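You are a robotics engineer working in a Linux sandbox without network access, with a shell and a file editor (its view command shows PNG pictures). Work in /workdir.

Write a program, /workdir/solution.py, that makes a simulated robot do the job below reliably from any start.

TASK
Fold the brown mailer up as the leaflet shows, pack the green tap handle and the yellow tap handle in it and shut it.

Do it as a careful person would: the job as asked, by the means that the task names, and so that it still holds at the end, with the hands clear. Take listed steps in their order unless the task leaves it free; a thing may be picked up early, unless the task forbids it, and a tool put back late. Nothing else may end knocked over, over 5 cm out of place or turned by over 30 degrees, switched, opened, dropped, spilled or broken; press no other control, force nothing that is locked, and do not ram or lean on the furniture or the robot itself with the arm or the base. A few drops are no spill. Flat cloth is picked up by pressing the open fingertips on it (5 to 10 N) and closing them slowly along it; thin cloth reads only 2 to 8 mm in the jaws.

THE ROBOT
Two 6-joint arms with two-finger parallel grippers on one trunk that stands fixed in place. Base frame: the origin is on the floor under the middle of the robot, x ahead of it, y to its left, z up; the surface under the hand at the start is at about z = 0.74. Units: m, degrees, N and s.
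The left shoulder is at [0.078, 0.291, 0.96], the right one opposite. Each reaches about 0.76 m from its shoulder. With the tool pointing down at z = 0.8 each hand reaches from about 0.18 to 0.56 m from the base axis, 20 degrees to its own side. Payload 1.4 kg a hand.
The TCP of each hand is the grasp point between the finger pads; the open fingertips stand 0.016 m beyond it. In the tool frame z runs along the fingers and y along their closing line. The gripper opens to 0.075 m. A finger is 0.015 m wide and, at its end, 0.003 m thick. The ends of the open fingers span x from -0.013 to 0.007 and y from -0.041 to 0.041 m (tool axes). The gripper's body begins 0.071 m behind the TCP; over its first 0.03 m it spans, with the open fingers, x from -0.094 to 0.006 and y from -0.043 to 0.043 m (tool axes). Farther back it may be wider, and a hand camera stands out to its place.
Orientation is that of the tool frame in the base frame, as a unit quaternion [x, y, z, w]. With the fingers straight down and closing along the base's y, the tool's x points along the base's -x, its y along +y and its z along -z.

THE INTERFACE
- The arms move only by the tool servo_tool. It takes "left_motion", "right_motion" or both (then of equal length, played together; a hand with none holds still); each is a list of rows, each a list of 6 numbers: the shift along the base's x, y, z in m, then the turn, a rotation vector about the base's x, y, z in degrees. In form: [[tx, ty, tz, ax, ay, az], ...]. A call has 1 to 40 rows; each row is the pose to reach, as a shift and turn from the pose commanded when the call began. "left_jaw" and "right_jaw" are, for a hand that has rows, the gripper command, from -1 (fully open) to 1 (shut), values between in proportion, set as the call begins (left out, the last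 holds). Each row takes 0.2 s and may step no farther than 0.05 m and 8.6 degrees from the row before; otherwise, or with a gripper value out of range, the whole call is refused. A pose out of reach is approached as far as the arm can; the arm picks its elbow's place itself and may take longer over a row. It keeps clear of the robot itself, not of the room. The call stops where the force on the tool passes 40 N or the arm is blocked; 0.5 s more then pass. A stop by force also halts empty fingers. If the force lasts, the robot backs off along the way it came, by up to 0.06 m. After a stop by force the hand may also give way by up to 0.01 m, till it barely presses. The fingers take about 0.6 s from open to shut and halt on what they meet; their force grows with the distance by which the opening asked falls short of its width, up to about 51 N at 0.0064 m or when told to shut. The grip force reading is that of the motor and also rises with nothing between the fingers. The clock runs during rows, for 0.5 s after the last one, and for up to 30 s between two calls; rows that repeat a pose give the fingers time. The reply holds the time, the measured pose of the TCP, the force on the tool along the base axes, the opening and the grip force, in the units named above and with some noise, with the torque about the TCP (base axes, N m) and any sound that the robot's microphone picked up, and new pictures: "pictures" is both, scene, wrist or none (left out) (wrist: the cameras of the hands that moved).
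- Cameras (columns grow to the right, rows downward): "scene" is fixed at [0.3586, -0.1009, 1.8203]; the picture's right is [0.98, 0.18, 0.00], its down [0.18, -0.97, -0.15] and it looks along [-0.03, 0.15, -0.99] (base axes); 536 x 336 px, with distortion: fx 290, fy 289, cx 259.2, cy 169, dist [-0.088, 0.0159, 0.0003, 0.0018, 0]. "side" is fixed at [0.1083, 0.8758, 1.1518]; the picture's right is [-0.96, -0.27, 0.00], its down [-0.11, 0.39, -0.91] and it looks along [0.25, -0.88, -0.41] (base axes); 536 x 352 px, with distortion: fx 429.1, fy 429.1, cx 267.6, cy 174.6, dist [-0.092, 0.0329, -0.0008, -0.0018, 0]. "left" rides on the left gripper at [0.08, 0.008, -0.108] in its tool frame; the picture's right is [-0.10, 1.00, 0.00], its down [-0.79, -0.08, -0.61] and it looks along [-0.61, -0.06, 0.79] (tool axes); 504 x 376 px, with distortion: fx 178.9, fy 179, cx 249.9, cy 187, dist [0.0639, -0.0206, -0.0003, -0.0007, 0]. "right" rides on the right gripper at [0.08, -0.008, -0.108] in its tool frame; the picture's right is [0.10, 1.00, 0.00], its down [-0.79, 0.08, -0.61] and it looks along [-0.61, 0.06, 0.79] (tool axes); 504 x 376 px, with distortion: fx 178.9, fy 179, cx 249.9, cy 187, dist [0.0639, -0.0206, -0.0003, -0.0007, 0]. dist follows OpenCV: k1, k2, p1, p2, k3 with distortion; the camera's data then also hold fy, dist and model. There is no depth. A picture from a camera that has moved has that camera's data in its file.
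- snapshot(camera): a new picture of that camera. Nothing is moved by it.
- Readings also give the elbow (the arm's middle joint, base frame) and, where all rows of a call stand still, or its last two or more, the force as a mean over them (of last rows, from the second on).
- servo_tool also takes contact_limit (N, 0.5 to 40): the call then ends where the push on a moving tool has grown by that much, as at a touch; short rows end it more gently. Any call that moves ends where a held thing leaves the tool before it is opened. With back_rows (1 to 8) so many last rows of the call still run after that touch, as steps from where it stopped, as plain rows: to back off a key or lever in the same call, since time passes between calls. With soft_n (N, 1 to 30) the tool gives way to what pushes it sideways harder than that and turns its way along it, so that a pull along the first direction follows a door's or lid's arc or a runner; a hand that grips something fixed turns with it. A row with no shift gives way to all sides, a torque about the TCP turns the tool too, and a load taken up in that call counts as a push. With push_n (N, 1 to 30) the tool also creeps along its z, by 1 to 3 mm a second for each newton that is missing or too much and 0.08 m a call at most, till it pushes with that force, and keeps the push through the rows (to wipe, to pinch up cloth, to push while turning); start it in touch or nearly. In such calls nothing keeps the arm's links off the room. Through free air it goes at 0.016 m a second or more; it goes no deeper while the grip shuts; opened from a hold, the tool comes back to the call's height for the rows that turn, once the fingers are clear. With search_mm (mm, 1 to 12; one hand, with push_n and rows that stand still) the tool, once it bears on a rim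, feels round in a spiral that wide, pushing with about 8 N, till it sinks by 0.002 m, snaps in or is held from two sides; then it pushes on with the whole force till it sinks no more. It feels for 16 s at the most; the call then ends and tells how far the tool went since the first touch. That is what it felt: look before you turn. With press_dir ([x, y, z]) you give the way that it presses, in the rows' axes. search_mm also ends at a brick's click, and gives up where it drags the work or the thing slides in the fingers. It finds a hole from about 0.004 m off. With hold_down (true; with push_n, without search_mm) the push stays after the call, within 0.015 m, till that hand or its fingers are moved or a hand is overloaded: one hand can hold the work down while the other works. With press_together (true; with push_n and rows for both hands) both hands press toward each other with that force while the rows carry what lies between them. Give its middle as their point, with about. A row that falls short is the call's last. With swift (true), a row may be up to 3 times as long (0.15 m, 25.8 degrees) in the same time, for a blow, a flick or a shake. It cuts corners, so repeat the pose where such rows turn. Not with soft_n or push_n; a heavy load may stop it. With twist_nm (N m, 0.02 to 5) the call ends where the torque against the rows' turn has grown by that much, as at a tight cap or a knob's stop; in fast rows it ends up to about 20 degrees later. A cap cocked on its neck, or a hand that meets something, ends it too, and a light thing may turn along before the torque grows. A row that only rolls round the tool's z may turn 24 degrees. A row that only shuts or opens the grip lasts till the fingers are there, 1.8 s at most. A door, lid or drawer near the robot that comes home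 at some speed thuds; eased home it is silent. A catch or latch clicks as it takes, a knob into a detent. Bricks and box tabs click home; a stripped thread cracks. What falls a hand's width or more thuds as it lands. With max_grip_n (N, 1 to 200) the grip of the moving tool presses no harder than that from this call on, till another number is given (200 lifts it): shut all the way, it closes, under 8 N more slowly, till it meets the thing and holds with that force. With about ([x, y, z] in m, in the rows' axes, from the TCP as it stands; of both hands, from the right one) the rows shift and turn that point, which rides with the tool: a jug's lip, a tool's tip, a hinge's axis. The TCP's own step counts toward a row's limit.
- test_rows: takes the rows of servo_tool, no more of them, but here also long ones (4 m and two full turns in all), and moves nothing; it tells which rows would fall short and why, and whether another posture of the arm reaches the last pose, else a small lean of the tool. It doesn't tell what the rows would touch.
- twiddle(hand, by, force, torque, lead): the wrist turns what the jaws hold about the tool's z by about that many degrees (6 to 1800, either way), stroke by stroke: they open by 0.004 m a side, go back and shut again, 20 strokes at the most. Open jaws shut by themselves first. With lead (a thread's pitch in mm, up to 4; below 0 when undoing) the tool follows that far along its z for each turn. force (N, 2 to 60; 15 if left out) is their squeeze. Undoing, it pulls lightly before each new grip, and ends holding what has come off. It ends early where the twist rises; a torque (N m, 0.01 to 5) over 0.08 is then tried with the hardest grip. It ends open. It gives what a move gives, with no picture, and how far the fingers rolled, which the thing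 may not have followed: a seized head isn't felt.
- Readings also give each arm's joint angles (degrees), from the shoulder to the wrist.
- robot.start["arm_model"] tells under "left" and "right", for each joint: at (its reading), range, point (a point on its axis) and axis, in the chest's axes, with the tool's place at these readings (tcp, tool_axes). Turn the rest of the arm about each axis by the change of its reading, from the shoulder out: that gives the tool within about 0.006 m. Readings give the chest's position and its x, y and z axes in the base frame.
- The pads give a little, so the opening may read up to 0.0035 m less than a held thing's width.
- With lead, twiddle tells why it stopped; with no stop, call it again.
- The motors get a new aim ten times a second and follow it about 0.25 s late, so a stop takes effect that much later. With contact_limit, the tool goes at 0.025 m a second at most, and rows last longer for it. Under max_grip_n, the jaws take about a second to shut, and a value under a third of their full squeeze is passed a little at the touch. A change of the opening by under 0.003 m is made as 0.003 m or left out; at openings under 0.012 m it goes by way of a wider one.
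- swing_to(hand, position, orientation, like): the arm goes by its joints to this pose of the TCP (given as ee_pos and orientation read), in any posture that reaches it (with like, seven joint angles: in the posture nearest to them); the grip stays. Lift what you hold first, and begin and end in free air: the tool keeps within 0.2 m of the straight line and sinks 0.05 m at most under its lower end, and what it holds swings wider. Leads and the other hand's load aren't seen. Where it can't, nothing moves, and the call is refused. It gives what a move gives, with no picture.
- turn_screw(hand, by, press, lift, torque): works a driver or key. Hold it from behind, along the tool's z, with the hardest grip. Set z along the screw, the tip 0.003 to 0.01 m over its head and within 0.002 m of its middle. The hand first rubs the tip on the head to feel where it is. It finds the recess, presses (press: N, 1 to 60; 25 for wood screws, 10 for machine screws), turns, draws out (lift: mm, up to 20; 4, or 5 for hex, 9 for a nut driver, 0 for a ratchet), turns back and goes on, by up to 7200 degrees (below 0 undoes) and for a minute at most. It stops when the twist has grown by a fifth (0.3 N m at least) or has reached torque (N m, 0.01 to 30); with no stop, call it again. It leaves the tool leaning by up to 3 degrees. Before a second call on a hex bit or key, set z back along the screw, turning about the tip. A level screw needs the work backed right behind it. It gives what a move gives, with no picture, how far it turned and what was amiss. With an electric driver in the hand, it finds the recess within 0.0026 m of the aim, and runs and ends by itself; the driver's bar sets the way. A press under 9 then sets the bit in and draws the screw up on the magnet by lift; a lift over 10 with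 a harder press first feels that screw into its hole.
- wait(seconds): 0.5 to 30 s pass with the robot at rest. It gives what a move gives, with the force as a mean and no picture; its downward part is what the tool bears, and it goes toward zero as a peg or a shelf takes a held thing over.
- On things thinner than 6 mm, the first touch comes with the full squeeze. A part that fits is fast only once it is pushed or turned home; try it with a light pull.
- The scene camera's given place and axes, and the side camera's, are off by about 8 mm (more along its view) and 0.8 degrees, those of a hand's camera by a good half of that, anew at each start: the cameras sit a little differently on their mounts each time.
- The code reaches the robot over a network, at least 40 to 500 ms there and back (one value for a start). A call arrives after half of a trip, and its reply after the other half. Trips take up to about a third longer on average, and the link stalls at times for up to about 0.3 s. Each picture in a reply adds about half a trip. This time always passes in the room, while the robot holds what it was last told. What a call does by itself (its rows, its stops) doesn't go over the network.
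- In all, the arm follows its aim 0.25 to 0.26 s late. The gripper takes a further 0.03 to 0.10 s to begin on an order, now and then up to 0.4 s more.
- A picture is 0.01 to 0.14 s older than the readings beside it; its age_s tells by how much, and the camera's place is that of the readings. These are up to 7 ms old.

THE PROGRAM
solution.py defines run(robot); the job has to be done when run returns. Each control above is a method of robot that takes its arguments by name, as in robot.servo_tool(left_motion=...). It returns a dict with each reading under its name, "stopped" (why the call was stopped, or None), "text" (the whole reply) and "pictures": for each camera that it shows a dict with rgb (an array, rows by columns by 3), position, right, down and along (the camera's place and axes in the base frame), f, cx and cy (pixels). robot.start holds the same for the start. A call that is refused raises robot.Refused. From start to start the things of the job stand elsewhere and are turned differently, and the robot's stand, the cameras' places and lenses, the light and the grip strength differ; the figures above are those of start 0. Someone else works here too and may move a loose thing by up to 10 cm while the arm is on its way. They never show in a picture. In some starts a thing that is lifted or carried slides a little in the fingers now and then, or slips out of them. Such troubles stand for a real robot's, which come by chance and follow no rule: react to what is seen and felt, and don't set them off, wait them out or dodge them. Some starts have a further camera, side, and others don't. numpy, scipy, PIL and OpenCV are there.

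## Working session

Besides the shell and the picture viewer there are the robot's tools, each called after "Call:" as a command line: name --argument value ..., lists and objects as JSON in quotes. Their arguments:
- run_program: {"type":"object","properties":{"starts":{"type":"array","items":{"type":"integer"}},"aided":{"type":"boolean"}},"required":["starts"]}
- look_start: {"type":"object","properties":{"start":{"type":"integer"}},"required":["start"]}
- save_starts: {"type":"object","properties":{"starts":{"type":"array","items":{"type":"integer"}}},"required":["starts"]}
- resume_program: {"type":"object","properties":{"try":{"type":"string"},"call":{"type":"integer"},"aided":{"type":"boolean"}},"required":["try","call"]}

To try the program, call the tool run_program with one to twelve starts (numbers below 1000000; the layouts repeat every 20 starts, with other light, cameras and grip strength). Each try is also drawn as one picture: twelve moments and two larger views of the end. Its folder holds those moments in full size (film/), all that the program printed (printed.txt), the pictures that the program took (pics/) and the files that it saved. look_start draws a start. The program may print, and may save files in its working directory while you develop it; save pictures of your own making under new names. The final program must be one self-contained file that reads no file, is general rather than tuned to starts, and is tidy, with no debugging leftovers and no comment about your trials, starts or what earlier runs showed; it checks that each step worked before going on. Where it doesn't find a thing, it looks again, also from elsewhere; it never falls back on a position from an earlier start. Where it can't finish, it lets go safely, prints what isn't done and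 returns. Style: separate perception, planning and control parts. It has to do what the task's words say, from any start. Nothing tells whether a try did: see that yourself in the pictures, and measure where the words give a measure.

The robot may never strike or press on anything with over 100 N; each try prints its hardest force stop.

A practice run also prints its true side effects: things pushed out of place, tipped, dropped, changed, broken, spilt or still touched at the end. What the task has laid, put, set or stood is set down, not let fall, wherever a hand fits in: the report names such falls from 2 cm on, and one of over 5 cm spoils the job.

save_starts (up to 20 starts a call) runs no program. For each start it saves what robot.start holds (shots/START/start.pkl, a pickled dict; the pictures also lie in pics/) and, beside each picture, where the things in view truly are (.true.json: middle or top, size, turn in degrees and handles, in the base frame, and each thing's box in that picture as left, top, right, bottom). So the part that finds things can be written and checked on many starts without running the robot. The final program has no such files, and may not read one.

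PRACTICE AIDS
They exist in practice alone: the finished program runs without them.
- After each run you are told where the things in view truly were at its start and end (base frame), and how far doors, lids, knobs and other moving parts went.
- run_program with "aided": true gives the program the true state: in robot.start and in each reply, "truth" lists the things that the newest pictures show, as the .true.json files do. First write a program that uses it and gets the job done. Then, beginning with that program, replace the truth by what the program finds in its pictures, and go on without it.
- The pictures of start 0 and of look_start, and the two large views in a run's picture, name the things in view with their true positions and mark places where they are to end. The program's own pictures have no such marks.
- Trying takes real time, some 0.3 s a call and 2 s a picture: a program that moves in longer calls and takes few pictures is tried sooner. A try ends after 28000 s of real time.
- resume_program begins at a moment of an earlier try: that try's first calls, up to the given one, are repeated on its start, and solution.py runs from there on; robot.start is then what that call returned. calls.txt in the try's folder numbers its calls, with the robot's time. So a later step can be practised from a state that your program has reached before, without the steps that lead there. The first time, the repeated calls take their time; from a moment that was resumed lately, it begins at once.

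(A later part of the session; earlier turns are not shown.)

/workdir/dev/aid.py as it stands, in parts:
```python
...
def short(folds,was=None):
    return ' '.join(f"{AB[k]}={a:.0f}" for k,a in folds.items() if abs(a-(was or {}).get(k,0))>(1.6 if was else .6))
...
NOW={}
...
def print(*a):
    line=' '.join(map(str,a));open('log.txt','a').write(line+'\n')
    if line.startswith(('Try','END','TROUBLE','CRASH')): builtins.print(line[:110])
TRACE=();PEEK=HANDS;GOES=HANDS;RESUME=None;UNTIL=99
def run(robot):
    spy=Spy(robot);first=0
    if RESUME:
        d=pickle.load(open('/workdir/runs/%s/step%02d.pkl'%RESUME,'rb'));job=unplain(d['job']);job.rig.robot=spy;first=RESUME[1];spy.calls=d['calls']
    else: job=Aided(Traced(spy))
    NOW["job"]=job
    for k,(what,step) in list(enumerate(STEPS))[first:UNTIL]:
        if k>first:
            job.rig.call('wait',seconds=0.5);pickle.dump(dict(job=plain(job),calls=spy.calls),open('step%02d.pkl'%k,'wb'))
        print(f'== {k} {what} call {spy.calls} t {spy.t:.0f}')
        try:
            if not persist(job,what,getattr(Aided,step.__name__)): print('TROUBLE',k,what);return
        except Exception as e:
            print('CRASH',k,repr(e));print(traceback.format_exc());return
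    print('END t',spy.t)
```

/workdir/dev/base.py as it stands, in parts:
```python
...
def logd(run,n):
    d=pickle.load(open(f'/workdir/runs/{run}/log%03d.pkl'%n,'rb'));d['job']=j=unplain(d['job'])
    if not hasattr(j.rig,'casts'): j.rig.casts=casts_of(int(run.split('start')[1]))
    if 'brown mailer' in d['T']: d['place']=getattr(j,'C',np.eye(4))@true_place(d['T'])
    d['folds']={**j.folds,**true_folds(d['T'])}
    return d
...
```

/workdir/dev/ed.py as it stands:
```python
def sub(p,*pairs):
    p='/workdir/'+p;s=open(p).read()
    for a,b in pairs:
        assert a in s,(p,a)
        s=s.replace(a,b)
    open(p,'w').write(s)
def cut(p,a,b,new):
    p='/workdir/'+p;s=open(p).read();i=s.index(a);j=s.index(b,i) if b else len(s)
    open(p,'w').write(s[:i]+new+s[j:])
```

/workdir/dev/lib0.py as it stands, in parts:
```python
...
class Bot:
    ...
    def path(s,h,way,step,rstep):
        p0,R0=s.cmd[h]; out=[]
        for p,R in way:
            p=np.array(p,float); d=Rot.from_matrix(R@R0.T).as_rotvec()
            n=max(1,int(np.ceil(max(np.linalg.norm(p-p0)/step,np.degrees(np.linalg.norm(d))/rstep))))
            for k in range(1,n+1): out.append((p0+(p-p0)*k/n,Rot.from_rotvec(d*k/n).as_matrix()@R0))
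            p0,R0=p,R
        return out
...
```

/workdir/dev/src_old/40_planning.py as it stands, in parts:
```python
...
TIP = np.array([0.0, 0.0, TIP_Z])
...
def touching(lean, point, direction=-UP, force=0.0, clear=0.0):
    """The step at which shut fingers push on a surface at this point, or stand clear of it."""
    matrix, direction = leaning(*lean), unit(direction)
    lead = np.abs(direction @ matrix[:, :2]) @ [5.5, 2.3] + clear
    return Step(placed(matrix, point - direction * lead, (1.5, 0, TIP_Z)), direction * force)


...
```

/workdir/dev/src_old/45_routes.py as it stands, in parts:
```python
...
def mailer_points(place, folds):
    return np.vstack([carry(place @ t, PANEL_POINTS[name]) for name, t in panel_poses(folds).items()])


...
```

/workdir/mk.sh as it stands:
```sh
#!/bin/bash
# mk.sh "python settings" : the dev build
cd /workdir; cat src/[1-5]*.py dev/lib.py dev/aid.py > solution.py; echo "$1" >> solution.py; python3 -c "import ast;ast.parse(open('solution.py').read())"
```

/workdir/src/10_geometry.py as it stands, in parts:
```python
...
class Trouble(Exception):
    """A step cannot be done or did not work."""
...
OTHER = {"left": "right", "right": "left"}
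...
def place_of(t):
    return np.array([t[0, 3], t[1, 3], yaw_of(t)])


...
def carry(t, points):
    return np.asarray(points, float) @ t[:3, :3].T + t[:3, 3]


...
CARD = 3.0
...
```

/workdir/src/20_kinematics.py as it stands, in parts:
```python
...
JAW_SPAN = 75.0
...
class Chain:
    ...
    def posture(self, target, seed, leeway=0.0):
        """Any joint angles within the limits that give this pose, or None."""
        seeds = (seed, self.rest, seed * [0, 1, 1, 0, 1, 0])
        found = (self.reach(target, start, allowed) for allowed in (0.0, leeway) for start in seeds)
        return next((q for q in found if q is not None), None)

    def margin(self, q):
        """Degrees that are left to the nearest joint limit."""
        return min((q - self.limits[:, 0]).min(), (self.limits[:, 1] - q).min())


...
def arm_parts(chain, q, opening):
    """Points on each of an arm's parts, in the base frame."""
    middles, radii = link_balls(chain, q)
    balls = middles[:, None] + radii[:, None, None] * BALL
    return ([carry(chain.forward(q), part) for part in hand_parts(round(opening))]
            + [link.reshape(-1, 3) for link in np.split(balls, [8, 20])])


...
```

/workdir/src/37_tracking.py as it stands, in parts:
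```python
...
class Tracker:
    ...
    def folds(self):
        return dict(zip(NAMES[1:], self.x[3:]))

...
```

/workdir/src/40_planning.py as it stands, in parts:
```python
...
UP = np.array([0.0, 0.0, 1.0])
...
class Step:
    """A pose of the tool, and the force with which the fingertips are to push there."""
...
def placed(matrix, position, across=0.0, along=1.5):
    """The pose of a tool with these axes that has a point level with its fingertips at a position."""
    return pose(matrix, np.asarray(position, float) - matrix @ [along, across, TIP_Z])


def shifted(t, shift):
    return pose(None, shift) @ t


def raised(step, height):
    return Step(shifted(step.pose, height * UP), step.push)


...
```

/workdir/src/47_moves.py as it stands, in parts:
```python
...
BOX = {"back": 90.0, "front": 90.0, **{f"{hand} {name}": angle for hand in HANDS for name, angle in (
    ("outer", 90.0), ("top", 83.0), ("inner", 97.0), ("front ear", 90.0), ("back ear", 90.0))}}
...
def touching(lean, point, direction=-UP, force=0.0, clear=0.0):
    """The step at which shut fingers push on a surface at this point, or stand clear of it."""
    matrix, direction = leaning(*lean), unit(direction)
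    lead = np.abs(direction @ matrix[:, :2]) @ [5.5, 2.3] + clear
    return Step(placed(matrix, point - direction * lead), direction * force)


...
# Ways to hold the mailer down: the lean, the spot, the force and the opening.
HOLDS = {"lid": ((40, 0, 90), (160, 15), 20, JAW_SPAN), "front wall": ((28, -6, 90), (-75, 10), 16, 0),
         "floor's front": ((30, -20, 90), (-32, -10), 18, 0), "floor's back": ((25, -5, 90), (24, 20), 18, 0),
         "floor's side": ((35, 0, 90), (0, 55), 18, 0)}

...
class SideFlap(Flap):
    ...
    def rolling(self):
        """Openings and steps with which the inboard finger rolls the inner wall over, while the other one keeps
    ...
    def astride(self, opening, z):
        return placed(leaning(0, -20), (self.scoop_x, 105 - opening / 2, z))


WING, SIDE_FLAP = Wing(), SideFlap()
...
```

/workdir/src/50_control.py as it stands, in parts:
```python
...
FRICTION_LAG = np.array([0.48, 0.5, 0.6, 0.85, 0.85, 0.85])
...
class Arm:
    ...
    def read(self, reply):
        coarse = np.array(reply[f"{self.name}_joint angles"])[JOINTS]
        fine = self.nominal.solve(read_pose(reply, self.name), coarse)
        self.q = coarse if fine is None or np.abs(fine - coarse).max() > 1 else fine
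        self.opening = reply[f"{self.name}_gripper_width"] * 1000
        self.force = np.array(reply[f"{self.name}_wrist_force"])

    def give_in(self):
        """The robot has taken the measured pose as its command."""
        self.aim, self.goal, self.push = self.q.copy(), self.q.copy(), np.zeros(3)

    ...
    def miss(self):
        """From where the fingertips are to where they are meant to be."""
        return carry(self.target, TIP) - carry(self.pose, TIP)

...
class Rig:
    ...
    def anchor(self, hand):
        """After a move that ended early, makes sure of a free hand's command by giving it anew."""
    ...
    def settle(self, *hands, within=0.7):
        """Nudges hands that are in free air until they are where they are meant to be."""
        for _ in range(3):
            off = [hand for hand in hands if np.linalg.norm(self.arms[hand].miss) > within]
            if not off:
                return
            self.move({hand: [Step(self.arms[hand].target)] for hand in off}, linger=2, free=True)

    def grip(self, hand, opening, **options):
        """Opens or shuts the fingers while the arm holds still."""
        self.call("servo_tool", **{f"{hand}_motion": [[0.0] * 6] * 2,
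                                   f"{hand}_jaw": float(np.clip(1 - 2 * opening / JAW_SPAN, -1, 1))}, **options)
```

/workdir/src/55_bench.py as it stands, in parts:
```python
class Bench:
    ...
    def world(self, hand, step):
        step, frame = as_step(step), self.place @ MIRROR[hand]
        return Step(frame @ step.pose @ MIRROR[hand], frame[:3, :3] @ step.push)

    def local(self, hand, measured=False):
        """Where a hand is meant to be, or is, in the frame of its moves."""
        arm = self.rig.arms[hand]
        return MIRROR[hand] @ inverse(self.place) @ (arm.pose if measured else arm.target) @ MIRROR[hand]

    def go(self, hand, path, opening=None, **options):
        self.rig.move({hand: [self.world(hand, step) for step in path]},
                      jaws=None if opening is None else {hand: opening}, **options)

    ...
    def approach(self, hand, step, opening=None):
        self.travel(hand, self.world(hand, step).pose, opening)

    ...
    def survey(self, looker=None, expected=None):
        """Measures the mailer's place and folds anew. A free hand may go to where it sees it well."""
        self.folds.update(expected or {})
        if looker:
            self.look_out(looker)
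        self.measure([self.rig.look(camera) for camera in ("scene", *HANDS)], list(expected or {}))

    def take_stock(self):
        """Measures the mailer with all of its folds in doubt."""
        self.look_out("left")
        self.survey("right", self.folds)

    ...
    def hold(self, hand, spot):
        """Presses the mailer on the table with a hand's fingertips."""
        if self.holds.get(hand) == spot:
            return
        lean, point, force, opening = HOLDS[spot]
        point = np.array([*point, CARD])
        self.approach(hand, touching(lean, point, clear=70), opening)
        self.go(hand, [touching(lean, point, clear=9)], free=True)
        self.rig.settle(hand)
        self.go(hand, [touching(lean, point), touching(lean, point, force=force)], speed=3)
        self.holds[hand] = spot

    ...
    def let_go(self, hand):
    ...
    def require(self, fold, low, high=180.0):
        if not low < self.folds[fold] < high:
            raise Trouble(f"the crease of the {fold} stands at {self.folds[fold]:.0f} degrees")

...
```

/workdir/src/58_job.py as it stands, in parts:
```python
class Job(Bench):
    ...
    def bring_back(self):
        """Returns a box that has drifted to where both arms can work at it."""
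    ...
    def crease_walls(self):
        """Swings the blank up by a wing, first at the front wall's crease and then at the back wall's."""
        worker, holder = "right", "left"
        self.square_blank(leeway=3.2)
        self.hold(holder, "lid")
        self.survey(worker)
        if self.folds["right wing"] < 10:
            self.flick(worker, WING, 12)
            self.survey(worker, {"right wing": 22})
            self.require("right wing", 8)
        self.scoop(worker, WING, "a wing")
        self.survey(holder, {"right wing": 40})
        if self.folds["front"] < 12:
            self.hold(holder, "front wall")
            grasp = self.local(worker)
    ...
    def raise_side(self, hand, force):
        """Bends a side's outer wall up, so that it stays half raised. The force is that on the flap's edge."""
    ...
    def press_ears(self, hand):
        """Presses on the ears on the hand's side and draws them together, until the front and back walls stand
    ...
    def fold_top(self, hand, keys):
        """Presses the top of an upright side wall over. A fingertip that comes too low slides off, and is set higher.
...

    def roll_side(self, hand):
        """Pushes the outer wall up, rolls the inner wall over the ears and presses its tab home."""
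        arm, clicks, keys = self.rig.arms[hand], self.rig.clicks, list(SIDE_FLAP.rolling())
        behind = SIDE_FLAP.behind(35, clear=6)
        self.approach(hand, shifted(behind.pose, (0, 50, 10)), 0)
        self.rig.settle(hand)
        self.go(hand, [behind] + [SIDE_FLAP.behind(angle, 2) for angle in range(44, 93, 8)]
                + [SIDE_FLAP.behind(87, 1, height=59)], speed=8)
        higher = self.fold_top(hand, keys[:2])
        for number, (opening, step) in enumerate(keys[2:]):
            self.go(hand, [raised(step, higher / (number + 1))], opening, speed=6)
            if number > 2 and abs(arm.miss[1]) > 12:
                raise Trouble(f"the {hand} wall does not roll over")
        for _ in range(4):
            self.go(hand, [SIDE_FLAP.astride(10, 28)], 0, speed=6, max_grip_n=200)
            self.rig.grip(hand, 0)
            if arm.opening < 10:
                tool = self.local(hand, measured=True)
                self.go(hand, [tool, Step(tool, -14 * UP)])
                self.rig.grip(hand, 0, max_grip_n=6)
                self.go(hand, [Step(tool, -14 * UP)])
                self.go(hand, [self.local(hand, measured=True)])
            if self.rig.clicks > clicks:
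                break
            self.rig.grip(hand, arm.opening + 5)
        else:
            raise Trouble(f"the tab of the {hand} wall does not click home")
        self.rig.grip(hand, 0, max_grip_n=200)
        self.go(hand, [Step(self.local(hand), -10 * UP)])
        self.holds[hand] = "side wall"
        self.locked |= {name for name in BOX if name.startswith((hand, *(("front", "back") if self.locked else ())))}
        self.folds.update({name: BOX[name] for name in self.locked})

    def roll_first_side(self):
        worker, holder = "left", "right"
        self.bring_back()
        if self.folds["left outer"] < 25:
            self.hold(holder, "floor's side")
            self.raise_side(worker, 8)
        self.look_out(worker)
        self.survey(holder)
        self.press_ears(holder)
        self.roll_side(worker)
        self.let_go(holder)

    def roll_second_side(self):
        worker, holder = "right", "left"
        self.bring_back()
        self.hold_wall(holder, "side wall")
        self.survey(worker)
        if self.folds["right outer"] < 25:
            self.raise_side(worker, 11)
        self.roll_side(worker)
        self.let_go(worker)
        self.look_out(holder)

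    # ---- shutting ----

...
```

```bash
cd /workdir; cat src/37_tracking.py; python3 - <<'E'
import sys;sys.path.insert(0,'dev')
from ed import *
sub('dev/aid.py',("spy.calls=d['calls']\n","spy.calls=d['calls']\n    if RESUME and FRESH:\n        job.holds={};job.rig.reply=robot.start;spy.calls=FRESH;NOW['job']=job\n        for h,a in job.rig.arms.items(): a.read(robot.start);a.give_in();a.lags=np.array([FRICTION_LAG]*2)+.1;job.rig.adrift.add(h);job.rig.anchor(h)\n        job.take_stock()\n    if RESUME: pass\n"),
("RESUME=None;","RESUME=None;FRESH=0;"))
sub('src/58_job.py',
('''        self.holds[hand] = "side wall"
        self.locked |=''','''        self.holds[hand] = "side wall"
        self.lock(hand)

    def rolled_home(self, hand):
        """With no hand on it, a side wall stays upright only if its tab is home."""
        return self.folds[f"{hand} outer"] > 84 and self.folds[f"{hand} top"] + self.folds[f"{hand} inner"] > 165

    def lock(self, hand):
        """Notes the folds that a side wall holds fast."""
        self.locked |='''),
('''        worker, holder = "left", "right"
        self.bring_back()
''','''        worker, holder = "left", "right"
        if self.rolled_home(worker):
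            return self.lock(worker)
        self.bring_back()
'''),
('''        worker, holder = "right", "left"
        self.bring_back()
''','''        worker, holder = "right", "left"
        if self.rolled_home(worker):
            return self.lock(worker)
        self.bring_back()
'''))
E
./mk.sh "UNTIL=10;TRIES=1;TRACE=('roll_side','fold_top');PEEK=('scene','right','left');RESUME=('102_start407',9);FRESH=630"
```

```text
NAMES = list(PANELS)


def descends(name, ancestor):
    return name is not None and (name == ancestor or descends(PANELS[name][0], ancestor))


def panel_edges(spacing=5.0):
    """Points along the outlines of all panels in the flat blank: their panels' numbers, places and directions."""
    rows = []
    for number, (_, _, _, outline) in enumerate(PANELS.values()):
        corners = np.array([c[:2] for c in outline], np.float32)
        corners = corners[::int(np.sign(cv2.contourArea(corners, oriented=True)))]
        for a, b in zip(corners, np.roll(corners, -1, axis=0)):
            count = int(np.linalg.norm(b - a) / spacing)
            rows += [(number, *(a + (b - a) * (k + 0.5) / count), *unit(b - a)) for k in range(count)]
    rows = np.array(rows)
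    return rows[:, 0].astype(int), at_height(rows[:, 1:3], CARD / 2), at_height(rows[:, 3:], 0.0)


RIDES = np.array([[descends(name, ancestor) for ancestor in NAMES] for name in NAMES])
EDGE_PANELS, EDGE_POINTS, EDGE_WAYS = panel_edges()


def first_hits(poses, rays):
    """The panel that each ray from a camera meets first (-1 for none), and after how many of its lengths."""
    origins = -np.einsum("kji,kj->ki", poses[:, :3, :3], poses[:, :3, 3])[:, None]
    ways = rays @ poses[:, :3, :3]
    lengths = (CARD / 2 - origins[..., 2]) / (ways[..., 2] + 1e-9)
    met = panel_at(origins + lengths[..., None] * ways) == np.arange(len(poses))[:, None]
    lengths = np.where(met & (lengths > 0), lengths, np.inf)
    return np.where(np.isfinite(lengths.min(axis=0)), lengths.argmin(axis=0), -1), lengths.min(axis=0)


class Sketch:
    """The edges of some of the mailer's panels as they should show in a view."""

    def __init__(self, view, mailer, folds, shown):
        self.view = view
        self.poses = poses = mailer @ np.array(list(panel_poses(folds).values()))
        chosen = shown[EDGE_PANELS]
        panels = EDGE_PANELS[chosen]
        turns = poses[panels, :3, :3]
        points = np.einsum("nij,nj->ni", turns, EDGE_POINTS[chosen]) + poses[panels, :3, 3]
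        ways = np.einsum("nij,nj->ni", turns, EDGE_WAYS[chosen])
        across = np.cross(unit(points), ways) * np.sign((points * turns[:, :, 2]).sum(axis=1, keepdims=True))
        outward, distances = -unit(across), np.linalg.norm(points, axis=1)
        points += turns[:, :, 2] * CARD / 2 * np.clip(4 * (outward * turns[:, :, 2]).sum(axis=1, keepdims=True), -1, 1)
        cover, lengths = first_hits(poses, points)
        beyond, _ = first_hits(poses, points + outward * (2 + 1.5 * distances / view.focal[0])[:, None])
        alike = np.abs((poses[beyond, :3, 2] * turns[:, :, 2]).sum(axis=1)) > cos(15)
        pixels = view.pixels(points)
        keep = ((points[:, 2] > 0.5 * distances) & (np.linalg.norm(across, axis=1) > 0.3)
                & ((cover == panels) | (lengths > 1 - 4 / distances)) & ((beyond < 0) | ~alike)
                & (sample(view.clear.astype(np.float32), pixels) > 0.9))
        self.panels, self.points, self.outward = panels[keep], points[keep], outward[keep]
        self.pixels, self.normals = image_normals(view, self.points, ways[keep], self.outward)
        self.outermost = beyond[keep] < 0
        self.scale = np.abs(((view.pixels(self.points + self.outward) - self.pixels) * self.normals).sum(axis=1))

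    def sharpness(self, offsets):
        """How clearly the picture has an edge so many pixels beside each point."""
        line = self.pixels[:, None] + self.normals[:, None] * offsets[..., None]
        slopes = cv2.remap(self.view.slopes, line.astype(np.float32), None, cv2.INTER_LINEAR)
        colour, shade = np.moveaxis((slopes.reshape(*line.shape, 2) * self.normals[:, None, None]).sum(axis=3), 2, 0)
        return np.where(self.outermost[:, None], -colour / 0.05, np.abs(shade) / 0.06)

    def score(self):
        """Above 0 as far as the picture has these edges, below 0 as far as it has not."""
        if not len(self.points):
            return 0.0
        sharpness = self.sharpness(np.maximum(self.scale, 0.7)[:, None] * [-1, 0, 1]).max(axis=1)
        return (np.clip(sharpness, 0, 1) - 0.5) @ (np.minimum(self.scale, 0.7) * np.where(self.outermost, 1, 0.6))

    def offsets(self, reach):
        """How many mm outside of each point the picture's edge is, and the weight of that."""
        steps = np.linspace(-1, 1, 21)
        span = np.maximum(reach * self.scale, 1.5)
        share, height, k = strongest(self.sharpness(span[:, None] * steps) * (1 - 0.4 * steps ** 2), steps)
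        weight = ramp(height, 0.3, 0.9) * (np.abs(share) < 0.85) * np.where(self.outermost, 1, 0.4)
        return share * span / self.scale, weight / (1.5 ** 2 + (0.8 / self.scale) ** 2)


CREASES = [(np.array([*point, CARD / 2]), np.array([*axis, 0.0])) for _, point, axis, _ in list(PANELS.values())[1:]]
ALL_PANELS = np.ones(len(NAMES), bool)
SIGHT_NOISE = np.array([0.6, 0.6, 0.6, 1.2, 1.2, 1.2])


def twist(point, axis):
    """The turn and the shift that a degree about an axis through this point makes."""
    return np.radians(np.r_[axis, np.cross(point, axis)])


FOLD_RANGES = {"front": (-3, 104), "back": (-3, 104), "lid": (-75, 98), "tuck": (-15, 120), "ear": (-20, 110),
               "wing": (-15, 130), "outer": (-3, 98), "top": (-6, 102), "inner": (-9, 112)}


class Tracker:
    """Fits the mailer's place and folds to some views of it, and allows for small errors of the hands' cameras."""

    def __init__(self, views, place, folds, locked):
        self.views = views
        self.prior = np.r_[place_of(place), [folds[name] for name in NAMES[1:]], np.zeros(6 * len(views))]
        self.x = self.prior.copy()
        self.spread = np.r_[30, 30, 10, np.where(np.isin(NAMES[1:], list(locked)), 0.01, 4.0),
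                            np.concatenate([SIGHT_NOISE * (0.1 if v.joints is None else 1) for v in views])]
        self.errors = np.arange(2 + len(NAMES), len(self.x)).reshape(-1, 6)

    @property
    def place(self):
        return planar(*self.x[:3])

    @property
    def folds(self):
        return dict(zip(NAMES[1:], self.x[3:]))

    def sketches(self, shown):
        return [Sketch(view, pose(None, error[3:]) @ turn_about(SIGHT_PIVOT, error[:3]) @ inverse(view.pose) @ self.place,
                       self.folds, shown) for view, error in zip(self.views, self.x[self.errors])]

    def score(self, shown):
        return sum(sketch.score() for sketch in self.sketches(shown))

    def jacobian(self, sketch, errors):
        """How far each edge point moves outward for a mm or a degree of each unknown."""
        mailer, turn = sketch.poses[0], inverse(sketch.view.pose)[:3, :3]
        twists = np.zeros((len(self.x), 6))
        twists[:2, 3:], twists[2] = turn.T[:2], twist(mailer[:3, 3], turn[:, 2])
        twists[3:2 + len(NAMES)] = [twist(carry(t, point), t[:3, :3] @ axis)
                                    for t, (point, axis) in zip(sketch.poses[1:], CREASES)]
        twists[errors] = np.vstack([[twist(SIGHT_PIVOT, axis) for axis in np.eye(3)], np.eye(6)[3:]])
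        jacobian = np.c_[np.cross(sketch.points, sketch.outward), sketch.outward] @ twists.T
        jacobian[:, 2:2 + len(NAMES)] *= RIDES[sketch.panels]
        return jacobian

    def refine(self, reaches, shown):
        """Draws the edges of these panels to the nearest ones in the pictures, within so many mm."""
        for reach in reaches:
            parts = [(self.jacobian(sketch, errors), *sketch.offsets(reach))
                     for sketch, errors in zip(self.sketches(shown), self.errors) if len(sketch.points)]
            if not parts:
                return
            jacobian, offsets, weights = map(np.concatenate, zip(*parts))
            step = np.zeros(len(self.x))
            for tolerance in (reach, reach / 2, reach / 3, reach / 3):
                trust = jacobian.T * weights / (1 + ((offsets - jacobian @ step) / max(tolerance, 1.5)) ** 2) / 3
                step = np.linalg.solve(trust @ jacobian + np.diag(self.spread ** -2.0),
                                       trust @ offsets + (self.prior - self.x) / self.spread ** 2)
            self.x += step

    def seek(self, spans):
        """Goes to the place round about at which the card's colour fills the mailer's outline best."""
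        patterns = []
        for sketch in self.sketches(ALL_PANELS):
            points, outward = sketch.points[sketch.outermost][::3], sketch.outward[sketch.outermost][::3]
            if len(points) > 5:
                points, weights = contrast(*(carry(inverse(sketch.poses[0]), points + way * outward) for way in (-9, 9)))
                patterns.append((sketch.view, sketch.view.card, points, weights * len(points)))
        if patterns:
            self.x[:3] = match(patterns, self.x[:3], spans, (12, 12, 5))[0]

    def scan(self, name):
        """Sets a fold to the angle at which the pictures have the most of the edges that turn with it."""
        k, angles, scores = 2 + NAMES.index(name), np.arange(*FOLD_RANGES[name.split()[-1]], 2.5), []
        for self.x[k] in angles:
            scores.append(self.score(RIDES[:, k - 2]) - 3 * min(abs(self.x[k] - self.prior[k]) / 20, 1))
        self.x[k], self.spread[k] = angles[np.argmax(scores)], 20.0
        self.prior[k] = self.x[k]


def track(views, place, folds, doubtful, locked):
    """The mailer's place and folds, and how well they fit. Doubtful folds may stand at any angle."""
    doubtful = [name for name in NAMES if name in doubtful and name not in locked]
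    shown = np.array([name not in locked or not name.endswith(("ear", "inner")) for name in NAMES])
    sure = shown & ~RIDES[:, np.isin(NAMES, doubtful) & (len(doubtful) < 4)].any(axis=1)
    near, far = (Tracker(views, place, folds, locked) for _ in range(2))
    far.seek((110, 110, 30))
    for tracker in (near, far):
        tracker.refine((10, 6, 4), sure)
    tracker = max(near, far, key=lambda t: t.score(sure))
    for name in doubtful:
        tracker.scan(name)
    tracker.refine((6, 4, 3), shown)
    return tracker.place, tracker.folds, tracker.score(shown)
```

Call:
resume_program --try "101_start407" --call 630 --aided true

```text
start 407: the program ran to its end; ended at 1243 s after 142 calls; force stops 0; side effects: none; picture: runs/105_start407/film.png
truly, at the start (base frame, m): brown mailer middle [0.278, 0.008, 0.741], turned -64.0 degrees; green tap handle middle [0.486, 0.276, 0.749], turned -171.0 degrees; brown mailer inside top [0.282, 0.01, 0.743], turned -64.0 degrees; yellow tap handle middle [0.276, -0.399, 0.749], turned 7.0 degrees; brown mailer right inner wall middle [0.365, -0.173, 0.741], turned to -0.0 degrees (shut 90.0, open 0.0); brown mailer right wall top middle [0.351, -0.143, 0.741], turned to -0.0 degrees (shut 90.0, open 0.0); brown mailer back wall middle [0.352, 0.043, 0.741], turned to -0.0 degrees (shut 90.0, open 0.0); brown mailer left back ear middle [0.298, 0.153, 0.741], turned to 0.0 degrees (shut 90.0, open 0.0); brown mailer right outer wall middle [0.336, -0.113, 0.741], turned to -0.0 degrees (shut 90.0, open 0.0); brown mailer right front ear middle [0.259, -0.137, 0.741], turned to -0.0 degrees (shut 90.0, open 0.0); brown mailer left outer wall middle [0.22, 0.129, 0.741], turned to -0.0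 degrees (shut 90.0, open 0.0); brown mailer left lid wing middle [0.375, 0.181, 0.741], turned to 0.0 degrees (shut 90.0, open 0.0); brown mailer lid middle [0.425, 0.078, 0.741], turned to -0.0 degrees (shut 90.0, open 0.0); brown mailer right back ear middle [0.404, -0.068, 0.741], turned to 0.0 degrees (shut 90.0, open 0.0); brown mailer left wall top middle [0.206, 0.159, 0.741], turned to -0.0 degrees (shut 90.0, open 0.0); brown mailer left inner wall middle [0.191, 0.189, 0.741], turned to -0.0 degrees (shut 90.0, open 0.0)
truly, at the end (base frame, m): brown mailer middle [0.432, 0.02, 0.741], turned -85.0 degrees; green tap handle middle [0.398, 0.413, 0.749], turned -179.0 degrees; brown mailer inside top [0.436, 0.02, 0.743], turned -85.0 degrees; yellow tap handle middle [0.4, -0.413, 0.749], turned 1.0 degrees
truly, parts that move: brown mailer right inner wall turns from 90 (shut) to 0 (open) degrees: -0 at the start, -0.1 to 111.8 on the way, 99.2 at the end; brown mailer right wall top turns from 90 (shut) to 0 (open) degrees: -0 at the start, -0.1 to 81 on the way, 80 at the end; brown mailer back wall turns from 90 (shut) to 0 (open) degrees: -0 at the start, -0 to 147.2 on the way, 89.3 at the end; brown mailer left back ear turns from 90 (shut) to 0 (open) degrees: 0 at the start, -28.1 to 164.9 on the way, 89.4 at the end; brown mailer right outer wall turns from 90 (shut) to 0 (open) degrees: -0 at the start, -0 to 90.4 on the way, 89.6 at the end; brown mailer right front ear turns from 90 (shut) to 0 (open) degrees: -0 at the start, -1.1 to 168.2 on the way, 89.5 at the end; brown mailer left outer wall turns from 90 (shut) to 0 (open) degrees: -0 at the start, -0 to 90.4 on the way, 89.6 at the end; brown mailer left lid wing turns from 90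 (shut) to 0 (open) degrees: 0 at the start, 0 to 0.1 on the way, 0 at the end
Try 1 to roll the right wall in: the right wall does not roll over.
TROUBLE 9 roll the right wall in
```

```bash
cd /workdir; cat runs/105*/log.txt | cut -c1-170
```

```text
35 take_stock c637 [430.5, 18.5, 3.4] d[0, 18, 0] e[-1.1, 1.4, 0.2] fit343 Ro=90 Rt=76 Ri=103 | Rt~55/76 Ri~92/103
== 9 roll the right wall in call 637 t 1144
  pinch the side wall 8.7
36 roll_second_side c649 [431.0, 19.1, 3.7] d[0, 1, 0] e[-0.7, 1.0, 0.4] fit262  | Rt~60/76
  c657 r -6,107,64 m0,-3,-3 p0,1,0 o0 box1,-1,0 Rbe=90 Rfe=90
  c661 r -8,101,68 m3,-3,3 p0,2,-1 o20 box1,-1,0 
  c665 r -8,101,68 m3,-3,3 p0,2,-1 o20 box2,-1,0 
  c669 r -5,101,71 m0,-4,0 p0,2,-1 o20 box2,-1,0 
  c673 r -5,101,71 m0,-4,0 p0,2,-1 o20 box2,-1,0 
  c677 r -22,96,49 m17,-5,20 p0,6,-10 o24 box1,-1,0 
  CLICK 678 ['heard: click']
  STOP stopped in row 4 (right hand): the held thing left the tool; the commanded pose is now the measured 
  c682 r -8,110,76 m3,-2,1 p0,0,0 o20 box2,0,1 Rt=81 Ri=99
  c686 r -11,100,75 m5,-4,2 p0,2,-1 o20 box2,0,1 
  c690 r -11,100,75 m5,-4,2 p0,2,-1 o20 box2,0,1 
  c694 r -8,101,75 m3,-3,2 p1,2,-1 o20 box2,0,1 
  c698 r -6,100,76 m0,-4,0 p1,2,-1 o20 box2,0,1 
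  c702 r -28,95,51 m23,-5,24 p0,6,-10 o24 box2,0,1 
  STOP stopped in row 4 (right hand): the held thing left the tool; the commanded pose is now the measured 
  c707 r -4,113,81 m-1,1,2 p0,0,0 o20 box2,0,1 
  c711 r -9,101,81 m4,-3,2 p0,2,-1 o20 box2,0,1 
  c715 r -9,101,81 m4,-4,2 p0,2,-1 o20 box2,0,1 
  c719 r -7,101,81 m1,-3,2 p1,2,-1 o20 box2,0,1 
  c723 r -4,101,84 m-1,-4,-1 p1,2,-1 o20 box2,0,1 
  c727 r -16,95,71 m12,-6,10 p0,6,-10 o24 box2,0,1 
  c731 r -33,97,43 m28,1,31 p0,5,-13 o29 box2,0,1 
  c735 r -33,98,32 m28,0,26 p0,1,-13 o34 box2,0,1 
  c739 r -20,99,38 m15,1,19 p0,0,-3 o37 box2,0,1 
  c743 r -9,91,54 m4,0,4 p0,0,-2 o48 box2,0,1 
  c747 r -13,84,51 m7,3,9 p0,0,-2 o54 box2,0,1 
  c751 r -14,88,44 m8,7,10 p0,-1,-3 o51 box2,0,1 
  c755 r -14,93,35 m7,11,11 p0,-1,-3 o48 box2,0,1 
  c759 r -14,98,29 m7,14,11 p0,-2,-2 o43 box2,0,1 
Try 1 to roll the right wall in: the right wall does not roll over.
  at ['roll_second_side:2405', 'roll_side:2353']
  state F=89 Lbe=90 Lfe=90 Lo=90 Lt=83 Li=98 Rbe=90 Rfe=90 Ro=90 Rt=80 Ri=99
TROUBLE 9 roll the right wall in
```

```bash
cd /workdir; cat src/40_planning.py src/45_routes.py; cat > dev/w4.py <<'E'
from base import *
job=logd('102_start410',36)['job'];print(place_of(job.place),short(job.folds) if 0 else '')
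folds={**job.folds,**BOX}
res=[]
for worker in ('right',):
  helper=OTHER[worker];W,H=job.rig.arms[worker],job.rig.arms[helper]
  qw=W.chain.posture(job.world(worker,SIDE_FLAP.astride(10,28)).pose,W.q)
  tree=cKDTree(np.vstack(arm_parts(W.chain,qw,8)));box=cKDTree(carry(job.place,mailer_points(folds)))
  for x in (15,25,35):
    for out in (35,45,55,62):
      for back in (-15,0,15):
        for spin in range(-120,121,30):
            t=job.world(helper,touching((out,back,spin),np.array([x,-100,63.]))).pose
            q=H.chain.posture(t,H.q)
            if q is None: continue
            P=np.vstack(arm_parts(H.chain,q,0));far=np.linalg.norm(P-carry(t,TIP),axis=1)>30
            res.append((round(tree.query(P)[0].min()),round(tree.query(P[np.linalg.norm(P-carry(t,TIP),axis=1)>70])[0].min()),round(box.query(P[far])[0].min()),round(H.chain.margin(q)),x,out,back,spin))
for r in sorted((r for r in res if r[2]>8),key=lambda r:-r[1])[:25]: print(r)
E
cd dev; python3 w4.py
```

```text
# ======================================================================================
# Planning
# ======================================================================================

UP = np.array([0.0, 0.0, 1.0])
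DOWN = np.diag([-1.0, 1.0, -1.0])


class Step:
    """A pose of the tool, and the force with which the fingertips are to push there."""

    def __init__(self, tool, push=(0, 0, 0)):
        self.pose = tool
        self.push = np.asarray(push, float)


def as_step(step):
    return step if isinstance(step, Step) else Step(step)


def placed(matrix, position, across=0.0, along=1.5):
    """The pose of a tool with these axes that has a point level with its fingertips at a position."""
    return pose(matrix, np.asarray(position, float) - matrix @ [along, across, TIP_Z])


def shifted(t, shift):
    return pose(None, shift) @ t


def raised(step, height):
    return Step(shifted(step.pose, height * UP), step.push)


def drawn_back(t, distance):
    return t @ pose(None, (0, 0, -distance))


def row_count(a, b, speed, spin, point=TIP):
    shift = np.linalg.norm(carry(b, point) - carry(a, point))
    turn = np.linalg.norm(rotation_vector(b[:3, :3] @ a[:3, :3].T))
    return max(1, int(np.ceil(max(shift / speed, turn / spin) - 1e-6)))


def subdivide(start, path, speed, spin):
    """The path in steps of one row, with the fingertips on straight lines."""
    steps = []
    for end in map(as_step, path):
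        count = max(row_count(start.pose, end.pose, speed, spin),
                    int(np.ceil(np.linalg.norm(end.push - start.push) / 3 - 1e-6)))
        a, b = carry(start.pose, TIP), carry(end.pose, TIP)
        turn = rotation_vector(end.pose[:3, :3] @ start.pose[:3, :3].T)
        for share in np.arange(1, count + 1) / count:
            steps.append(Step(placed(rotation(turn * share) @ start.pose[:3, :3], a + (b - a) * share, along=0),
                              start.push + (end.push - start.push) * share))
        start = end
    return steps


def between(keys, spacing):
    """Rows of numbers, filled in evenly so that the first column changes by no more than the spacing."""
    keys = np.array(keys, float)
    rows = [keys[0]]
    for a, b in zip(keys, keys[1:]):
        rows += list(np.linspace(a, b, int(np.ceil(abs(b[0] - a[0]) / spacing + 1e-6)) + 1)[1:])
    return rows


DETOURS = [(0, 0, 60), (0, 0, 130), (0, 70, 20), (0, 80, 90), (0, 160, 60), (0, 150, 150), (-70, 0, 120),
           (-70, 120, 120), (60, 80, 120)]


class Router:
    """Finds a way for one arm through free air, past some things and the other arm."""

    def __init__(self, chain, side, opening, things, other):
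        self.chain, self.side = chain, side
        cloud = hand_cloud(opening)
        self.cloud = cloud[np.unique(np.round(cloud / 9), axis=0, return_index=True)[1]]
        self.trees = cKDTree(things), cKDTree(other)

    def gaps(self, q):
        """The gaps to the things, the other arm, the table and the trunk."""
        hand = carry(self.chain.forward(q), self.cloud)
        middles, radii = (part[8:] for part in link_balls(self.chain, q))
        gaps = [min(tree.query(hand, distance_upper_bound=45)[0].min(),
                    (tree.query(middles, distance_upper_bound=90)[0] - radii).min()) for tree in self.trees]
        return np.array(gaps + [min(distance(hand).min(), (distance(middles) - radii).min())
                                for distance in (lambda p: p[:, 2] - TABLE_Z, trunk_distance)])

    def marks(self, q):
        return carry(self.chain.forward(q), [TIP, (90, 0, -110), (-94, 0, -60), (-44, 0, -200)])

    def span(self, a, b):
        """About how far the hand goes between two postures."""
        return max(np.linalg.norm(self.marks(a) - self.marks(b), axis=1).max(), 2.0 * np.abs(a - b).max())

    def stops(self, q):
        """Postures near this one that may lead round an obstacle."""
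        tool = self.chain.forward(q)
        poses = [tool @ pose(None, (0, 0, -50))] + [shifted(tool, np.multiply(d, (1, self.side, 1))) for d in DETOURS]
        return [s for s in (self.chain.solve(t, q) for t in poses) if s is not None and self.chain.margin(s) > 8]

    def route(self, start, end, room):
        """Postures from start to end, the ends left out. Less room is asked for near an end that has less."""
        ends = [(self.marks(q), self.gaps(q)) for q in (start, end)]

        def clear(q):
            marks = self.marks(q)
            need = np.min([gaps - 3 + 0.25 * np.linalg.norm(marks - at, axis=1).max() for at, gaps in ends], axis=0)
            return np.all(self.gaps(q) >= np.minimum(need, room * np.array([1, 1, 1, 0.5])))

        def open_between(a, b):
            line = np.linspace(a, b, int(self.span(a, b) / 10) + 2)[1:-1]
            return all(map(clear, line[2::5])) and all(map(clear, line))

        if open_between(start, end):
            return []
        rest = self.chain.solve(placed(DOWN, (360, 330 * self.side, TABLE_Z + 200)), self.chain.rest)
        nodes = [start, end] + list(filter(clear, self.stops(start) + self.stops(end)
                                           + self.stops((start + end) / 2) + [rest]))
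        costs = np.array([[self.span(a, b) + 40 for b in nodes] for a in nodes])
        checked = set()
        while True:
            before = dijkstra(costs, indices=1, return_predecessors=True)[1]
            if before[0] < 0:
                return None
            way = [0]
            while way[-1] != 1:
                way.append(before[way[-1]])
            for i, j in zip(way, way[1:]):
                if (i, j) not in checked and not open_between(nodes[i], nodes[j]):
                    costs[i, j] = costs[j, i] = np.inf
                    break
                checked.add((i, j))
            else:
                return [nodes[i] for i in way[1:-1]]

    def allows(self, seed, tools, margin=6.0):
        """Whether the arm can go through these poses of the tool, well within its range and clear of the things."""
        q = self.chain.posture(tools[0], seed)
        for tool in tools:
            q = None if q is None else self.chain.solve(tool, q)
            if q is None or self.chain.margin(q) < margin or np.any(self.gaps(q) < [15, 15, 0, 8]):
                return False
        return True

    def plan(self, start, target):
        """Tool poses that lead from a posture to the target."""
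        end = self.chain.posture(target, start, LEEWAY)
        for room in () if end is None else (28.0, 18.0, 10.0):
            stops = self.route(start, end, room)
            if stops is not None:
                stops = [start] + stops + [end]
                return [self.chain.forward(q) for a, b in zip(stops, stops[1:])
                        for q in np.linspace(a, b, int(self.span(a, b) / 30) + 2)[1:]]
        raise Unreachable("an arm has no free way to where it has to go")


[426.   -19.23   0.  ] 
(1, 2, 27, 60, 15, 55, -15, 90)
(1, 2, 13, 52, 25, 35, -15, 30)
(1, 2, 10, 46, 25, 55, 0, 60)
(1, 2, 17, 29, 35, 35, 0, 90)
(0, 1, 21, 55, 15, 35, -15, 30)
(1, 1, 29, 56, 15, 35, -15, 60)
(0, 1, 30, 61, 15, 35, -15, 90)
(1, 1, 26, 53, 15, 35, -15, 120)
(0, 1, 23, 30, 15, 35, 0, 60)
(0, 1, 32, 39, 15, 35, 0, 90)
(1, 1, 12, 50, 15, 35, 0, 120)
(1, 1, 16, 64, 15, 45, -15, 30)
(1, 1, 13, 66, 15, 45, -15, 60)
(1, 1, 30, 68, 15, 45, -15, 90)
(1, 1, 23, 47, 15, 45, 0, 60)
(1, 1, 24, 54, 15, 45, 0, 90)
(1, 1, 10, 56, 15, 55, -15, 30)
(1, 1, 11, 46, 15, 55, 0, 60)
(1, 1, 17, 47, 15, 55, 0, 90)
(1, 1, 27, 55, 15, 62, -15, 90)
(1, 1, 17, 42, 15, 62, 0, 90)
(1, 1, 30, 58, 25, 35, -15, 90)
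(0, 1, 16, 24, 25, 35, 0, 60)
(1, 1, 25, 34, 25, 35, 0, 90)
(1, 1, 9, 63, 25, 45, -15, 30)
```

```bash
cd /workdir; python3 - <<'E'
import sys;sys.path.insert(0,'dev')
from ed import *
cut('src/58_job.py','    def roll_side(self, hand):','    def lock(self, hand):','''    def roll_side(self, hand):
        """Pushes the outer wall up and rolls the inner wall over the ears."""
        keys, behind = list(SIDE_FLAP.rolling()), SIDE_FLAP.behind(35, clear=6)
        self.approach(hand, shifted(behind.pose, (0, 50, 10)), 0)
        self.rig.settle(hand)
        self.go(hand, [behind] + [SIDE_FLAP.behind(angle, 2) for angle in range(44, 93, 8)]
                + [SIDE_FLAP.behind(87, 1, height=59)], speed=8)
        higher = self.fold_top(hand, keys[:2])
        for number, (opening, step) in enumerate(keys[2:]):
            self.go(hand, [raised(step, higher / (number + 1))], opening, speed=6)
            if number > 2 and abs(self.rig.arms[hand].miss[1]) > 12:
                raise Trouble(f"the {hand} wall does not roll over")

    def drag_tab_home(self, hand, clicks):
        """Squeezes a rolled wall and slides the fingers down it, harder each time, until its tab clicks."""
        arm = self.rig.arms[hand]
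        for squeeze, force in ((6, 15), (7, 18), (10, 24), (12, 28)):
            self.go(hand, [SIDE_FLAP.astride(10, 28)], 0, speed=6, max_grip_n=200)
            self.rig.grip(hand, 0)
            if arm.opening < 10:
                tool = self.local(hand, measured=True)
                self.go(hand, [tool, Step(tool, -force * UP)])
                self.rig.grip(hand, 0, max_grip_n=squeeze)
                self.go(hand, [Step(tool, -force * UP)])
                self.go(hand, [self.local(hand, measured=True)])
            if self.rig.clicks > clicks:
                self.rig.grip(hand, 0, max_grip_n=200)
                self.go(hand, [Step(self.local(hand), -10 * UP)])
                self.holds[hand] = "side wall"
                return
            self.rig.grip(hand, arm.opening + 5)
        raise Trouble(f"the tab of the {hand} wall does not click home")

    def stands_rolled(self, hand):
        """With no hand on it, a side wall stays upright only if its tab has caught."""
        return self.folds[f"{hand} outer"] > 84 and self.folds[f"{hand} top"] + self.folds[f"{hand} inner"] > 130

    def seat_side(self, hand):
        """Presses on the top of a wall whose tab has caught, which drives it all the way home."""
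        self.hold(hand, "side's top")
        self.let_go(hand)
        self.survey(hand, {f"{hand} outer": 90})
        self.require(f"{hand} outer", 84)
        self.lock(hand)

''')
sub('src/58_job.py',
('''        if self.rolled_home(worker):
            return self.lock(worker)
''','''        if self.stands_rolled(worker):
            return self.seat_side(worker)
'''),
('''        self.press_ears(holder)
        self.roll_side(worker)
''','''        self.press_ears(holder)
        clicks = self.rig.clicks
        self.roll_side(worker)
        self.drag_tab_home(worker, clicks)
        self.lock(worker)
'''),
('''            self.raise_side(worker, 11)
        self.roll_side(worker)
''','''            self.raise_side(worker, 11)
        clicks = self.rig.clicks
        self.roll_side(worker)
        self.drag_tab_home(worker, clicks)
        self.lock(worker)
'''))
sub('src/47_moves.py',
('''HOLDS = {"lid": ((40, 0, 90), (160, 15), 20, JAW_SPAN), "front wall": ((28, -6, 90), (-75, 10), 16, 0),
         "floor's front": ((30, -20, 90), (-32, -10), 18, 0), "floor's back": ((25, -5, 90), (24, 20), 18, 0),
         "floor's side": ((35, 0, 90), (0, 55), 18, 0)}''',
'''HOLDS = {"lid": ((40, 0, 90), (160, 15, CARD), 20, JAW_SPAN), "front wall": ((28, -6, 90), (-75, 10, CARD), 16, 0),
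         "floor's front": ((30, -20, 90), (-32, -10, CARD), 18, 0), "floor's back": ((25, -5, 90), (24, 20, CARD), 18, 0),
         "floor's side": ((35, 0, 90), (0, 55, CARD), 18, 0), "side's top": ((0, -8, 90), (0, 100, 65), 16, 0)}'''))
sub('src/55_bench.py',('''        point = np.array([*point, CARD])
''',''))
sub('src/58_job.py',('np.array([*point, CARD])','point'))
sub('src/47_moves.py',('placed(matrix, point - direction * lead)','placed(matrix, np.subtract(point, direction * lead))'))
E
./mk.sh "UNTIL=10;TRIES=2;TRACE=('roll_side','fold_top','drag_tab_home','hold');PEEK=('right','left');RESUME=('102_start410',9);FRESH=1025"
```

```text
(no output)
```

Call:
resume_program --try "101_start410" --call 1025 --aided true

```text
start 410: the program ran to its end; ended at 2361 s after 248 calls; force stops 0; side effects: none; picture: runs/106_start410/film.png
truly, at the start (base frame, m): brown mailer middle [0.512, -0.14, 0.741], turned 118.0 degrees; green tap handle middle [0.699, 0.298, 0.749], turned -130.0 degrees; brown mailer inside top [0.508, -0.142, 0.743], turned 118.0 degrees; yellow tap handle middle [0.397, -0.43, 0.749], turned -70.0 degrees; brown mailer tuck flap middle [0.3, -0.251, 0.741], turned to -0.0 degrees (shut 90.0, open 0.0); brown mailer left lid wing middle [0.421, -0.316, 0.741], turned to 0.0 degrees (shut 90.0, open 0.0); brown mailer lid middle [0.368, -0.215, 0.741], turned to -0.0 degrees (shut 90.0, open 0.0); brown mailer left back ear middle [0.497, -0.286, 0.741], turned to 0.0 degrees (shut 90.0, open 0.0)
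truly, at the end (base frame, m): brown mailer middle [0.427, -0.059, 0.741], turned -82.0 degrees; green tap handle middle [0.412, 0.401, 0.749], turned 179.0 degrees; brown mailer inside top [0.431, -0.058, 0.743], turned -82.0 degrees; yellow tap handle middle [0.394, -0.42, 0.749], turned -1.0 degrees; brown mailer right wall top middle [0.447, -0.197, 0.793], turned to 52.0 degrees (shut 90.0, open 0.0); brown mailer right inner wall middle [0.443, -0.168, 0.802], turned to 65.6 degrees (shut 90.0, open 0.0); brown mailer right front ear middle [0.412, -0.163, 0.771], turned to 86.8 degrees (shut 90.0, open 0.0); brown mailer right outer wall middle [0.445, -0.18, 0.766], turned to 52.0 degrees (shut 90.0, open 0.0)
truly, parts that move: brown mailer tuck flap turns from 90 (shut) to 0 (open) degrees: -0 at the start, -6 to 1.1 on the way, 0.1 at the end; brown mailer left lid wing turns from 90 (shut) to 0 (open) degrees: 0 at the start, 0 to 0.2 on the way, 0 at the end; brown mailer lid turns from 90 (shut) to 0 (open) degrees: -0 at the start, -78.5 to 8.1 on the way, -38 at the end; brown mailer left back ear turns from 90 (shut) to 0 (open) degrees: 0 at the start, -35.7 to 166.2 on the way, 89.4 at the end; brown mailer back wall turns from 90 (shut) to 0 (open) degrees: -0 at the start, -4.1 to 148.9 on the way, 89 at the end; brown mailer left inner wall turns from 90 (shut) to 0 (open) degrees: -0 at the start, -0 to 110.9 on the way, 96.7 at the end; brown mailer right inner wall turns from 90 (shut) to 0 (open) degrees: -0 at the start, -0 to 128.3 on the way, 65.6 at the end; brown mailer right wall top turns from 90 (shut) to 0 (open) degrees: -0 at the start, -0.1 to 98.1 on the way, 52 at the end
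Try 1 to roll the right wall in: the right wall does not roll over.
Try 2 to roll the right wall in: the tab of the right wall does not click home.
TROUBLE 9 roll the right wall in
```

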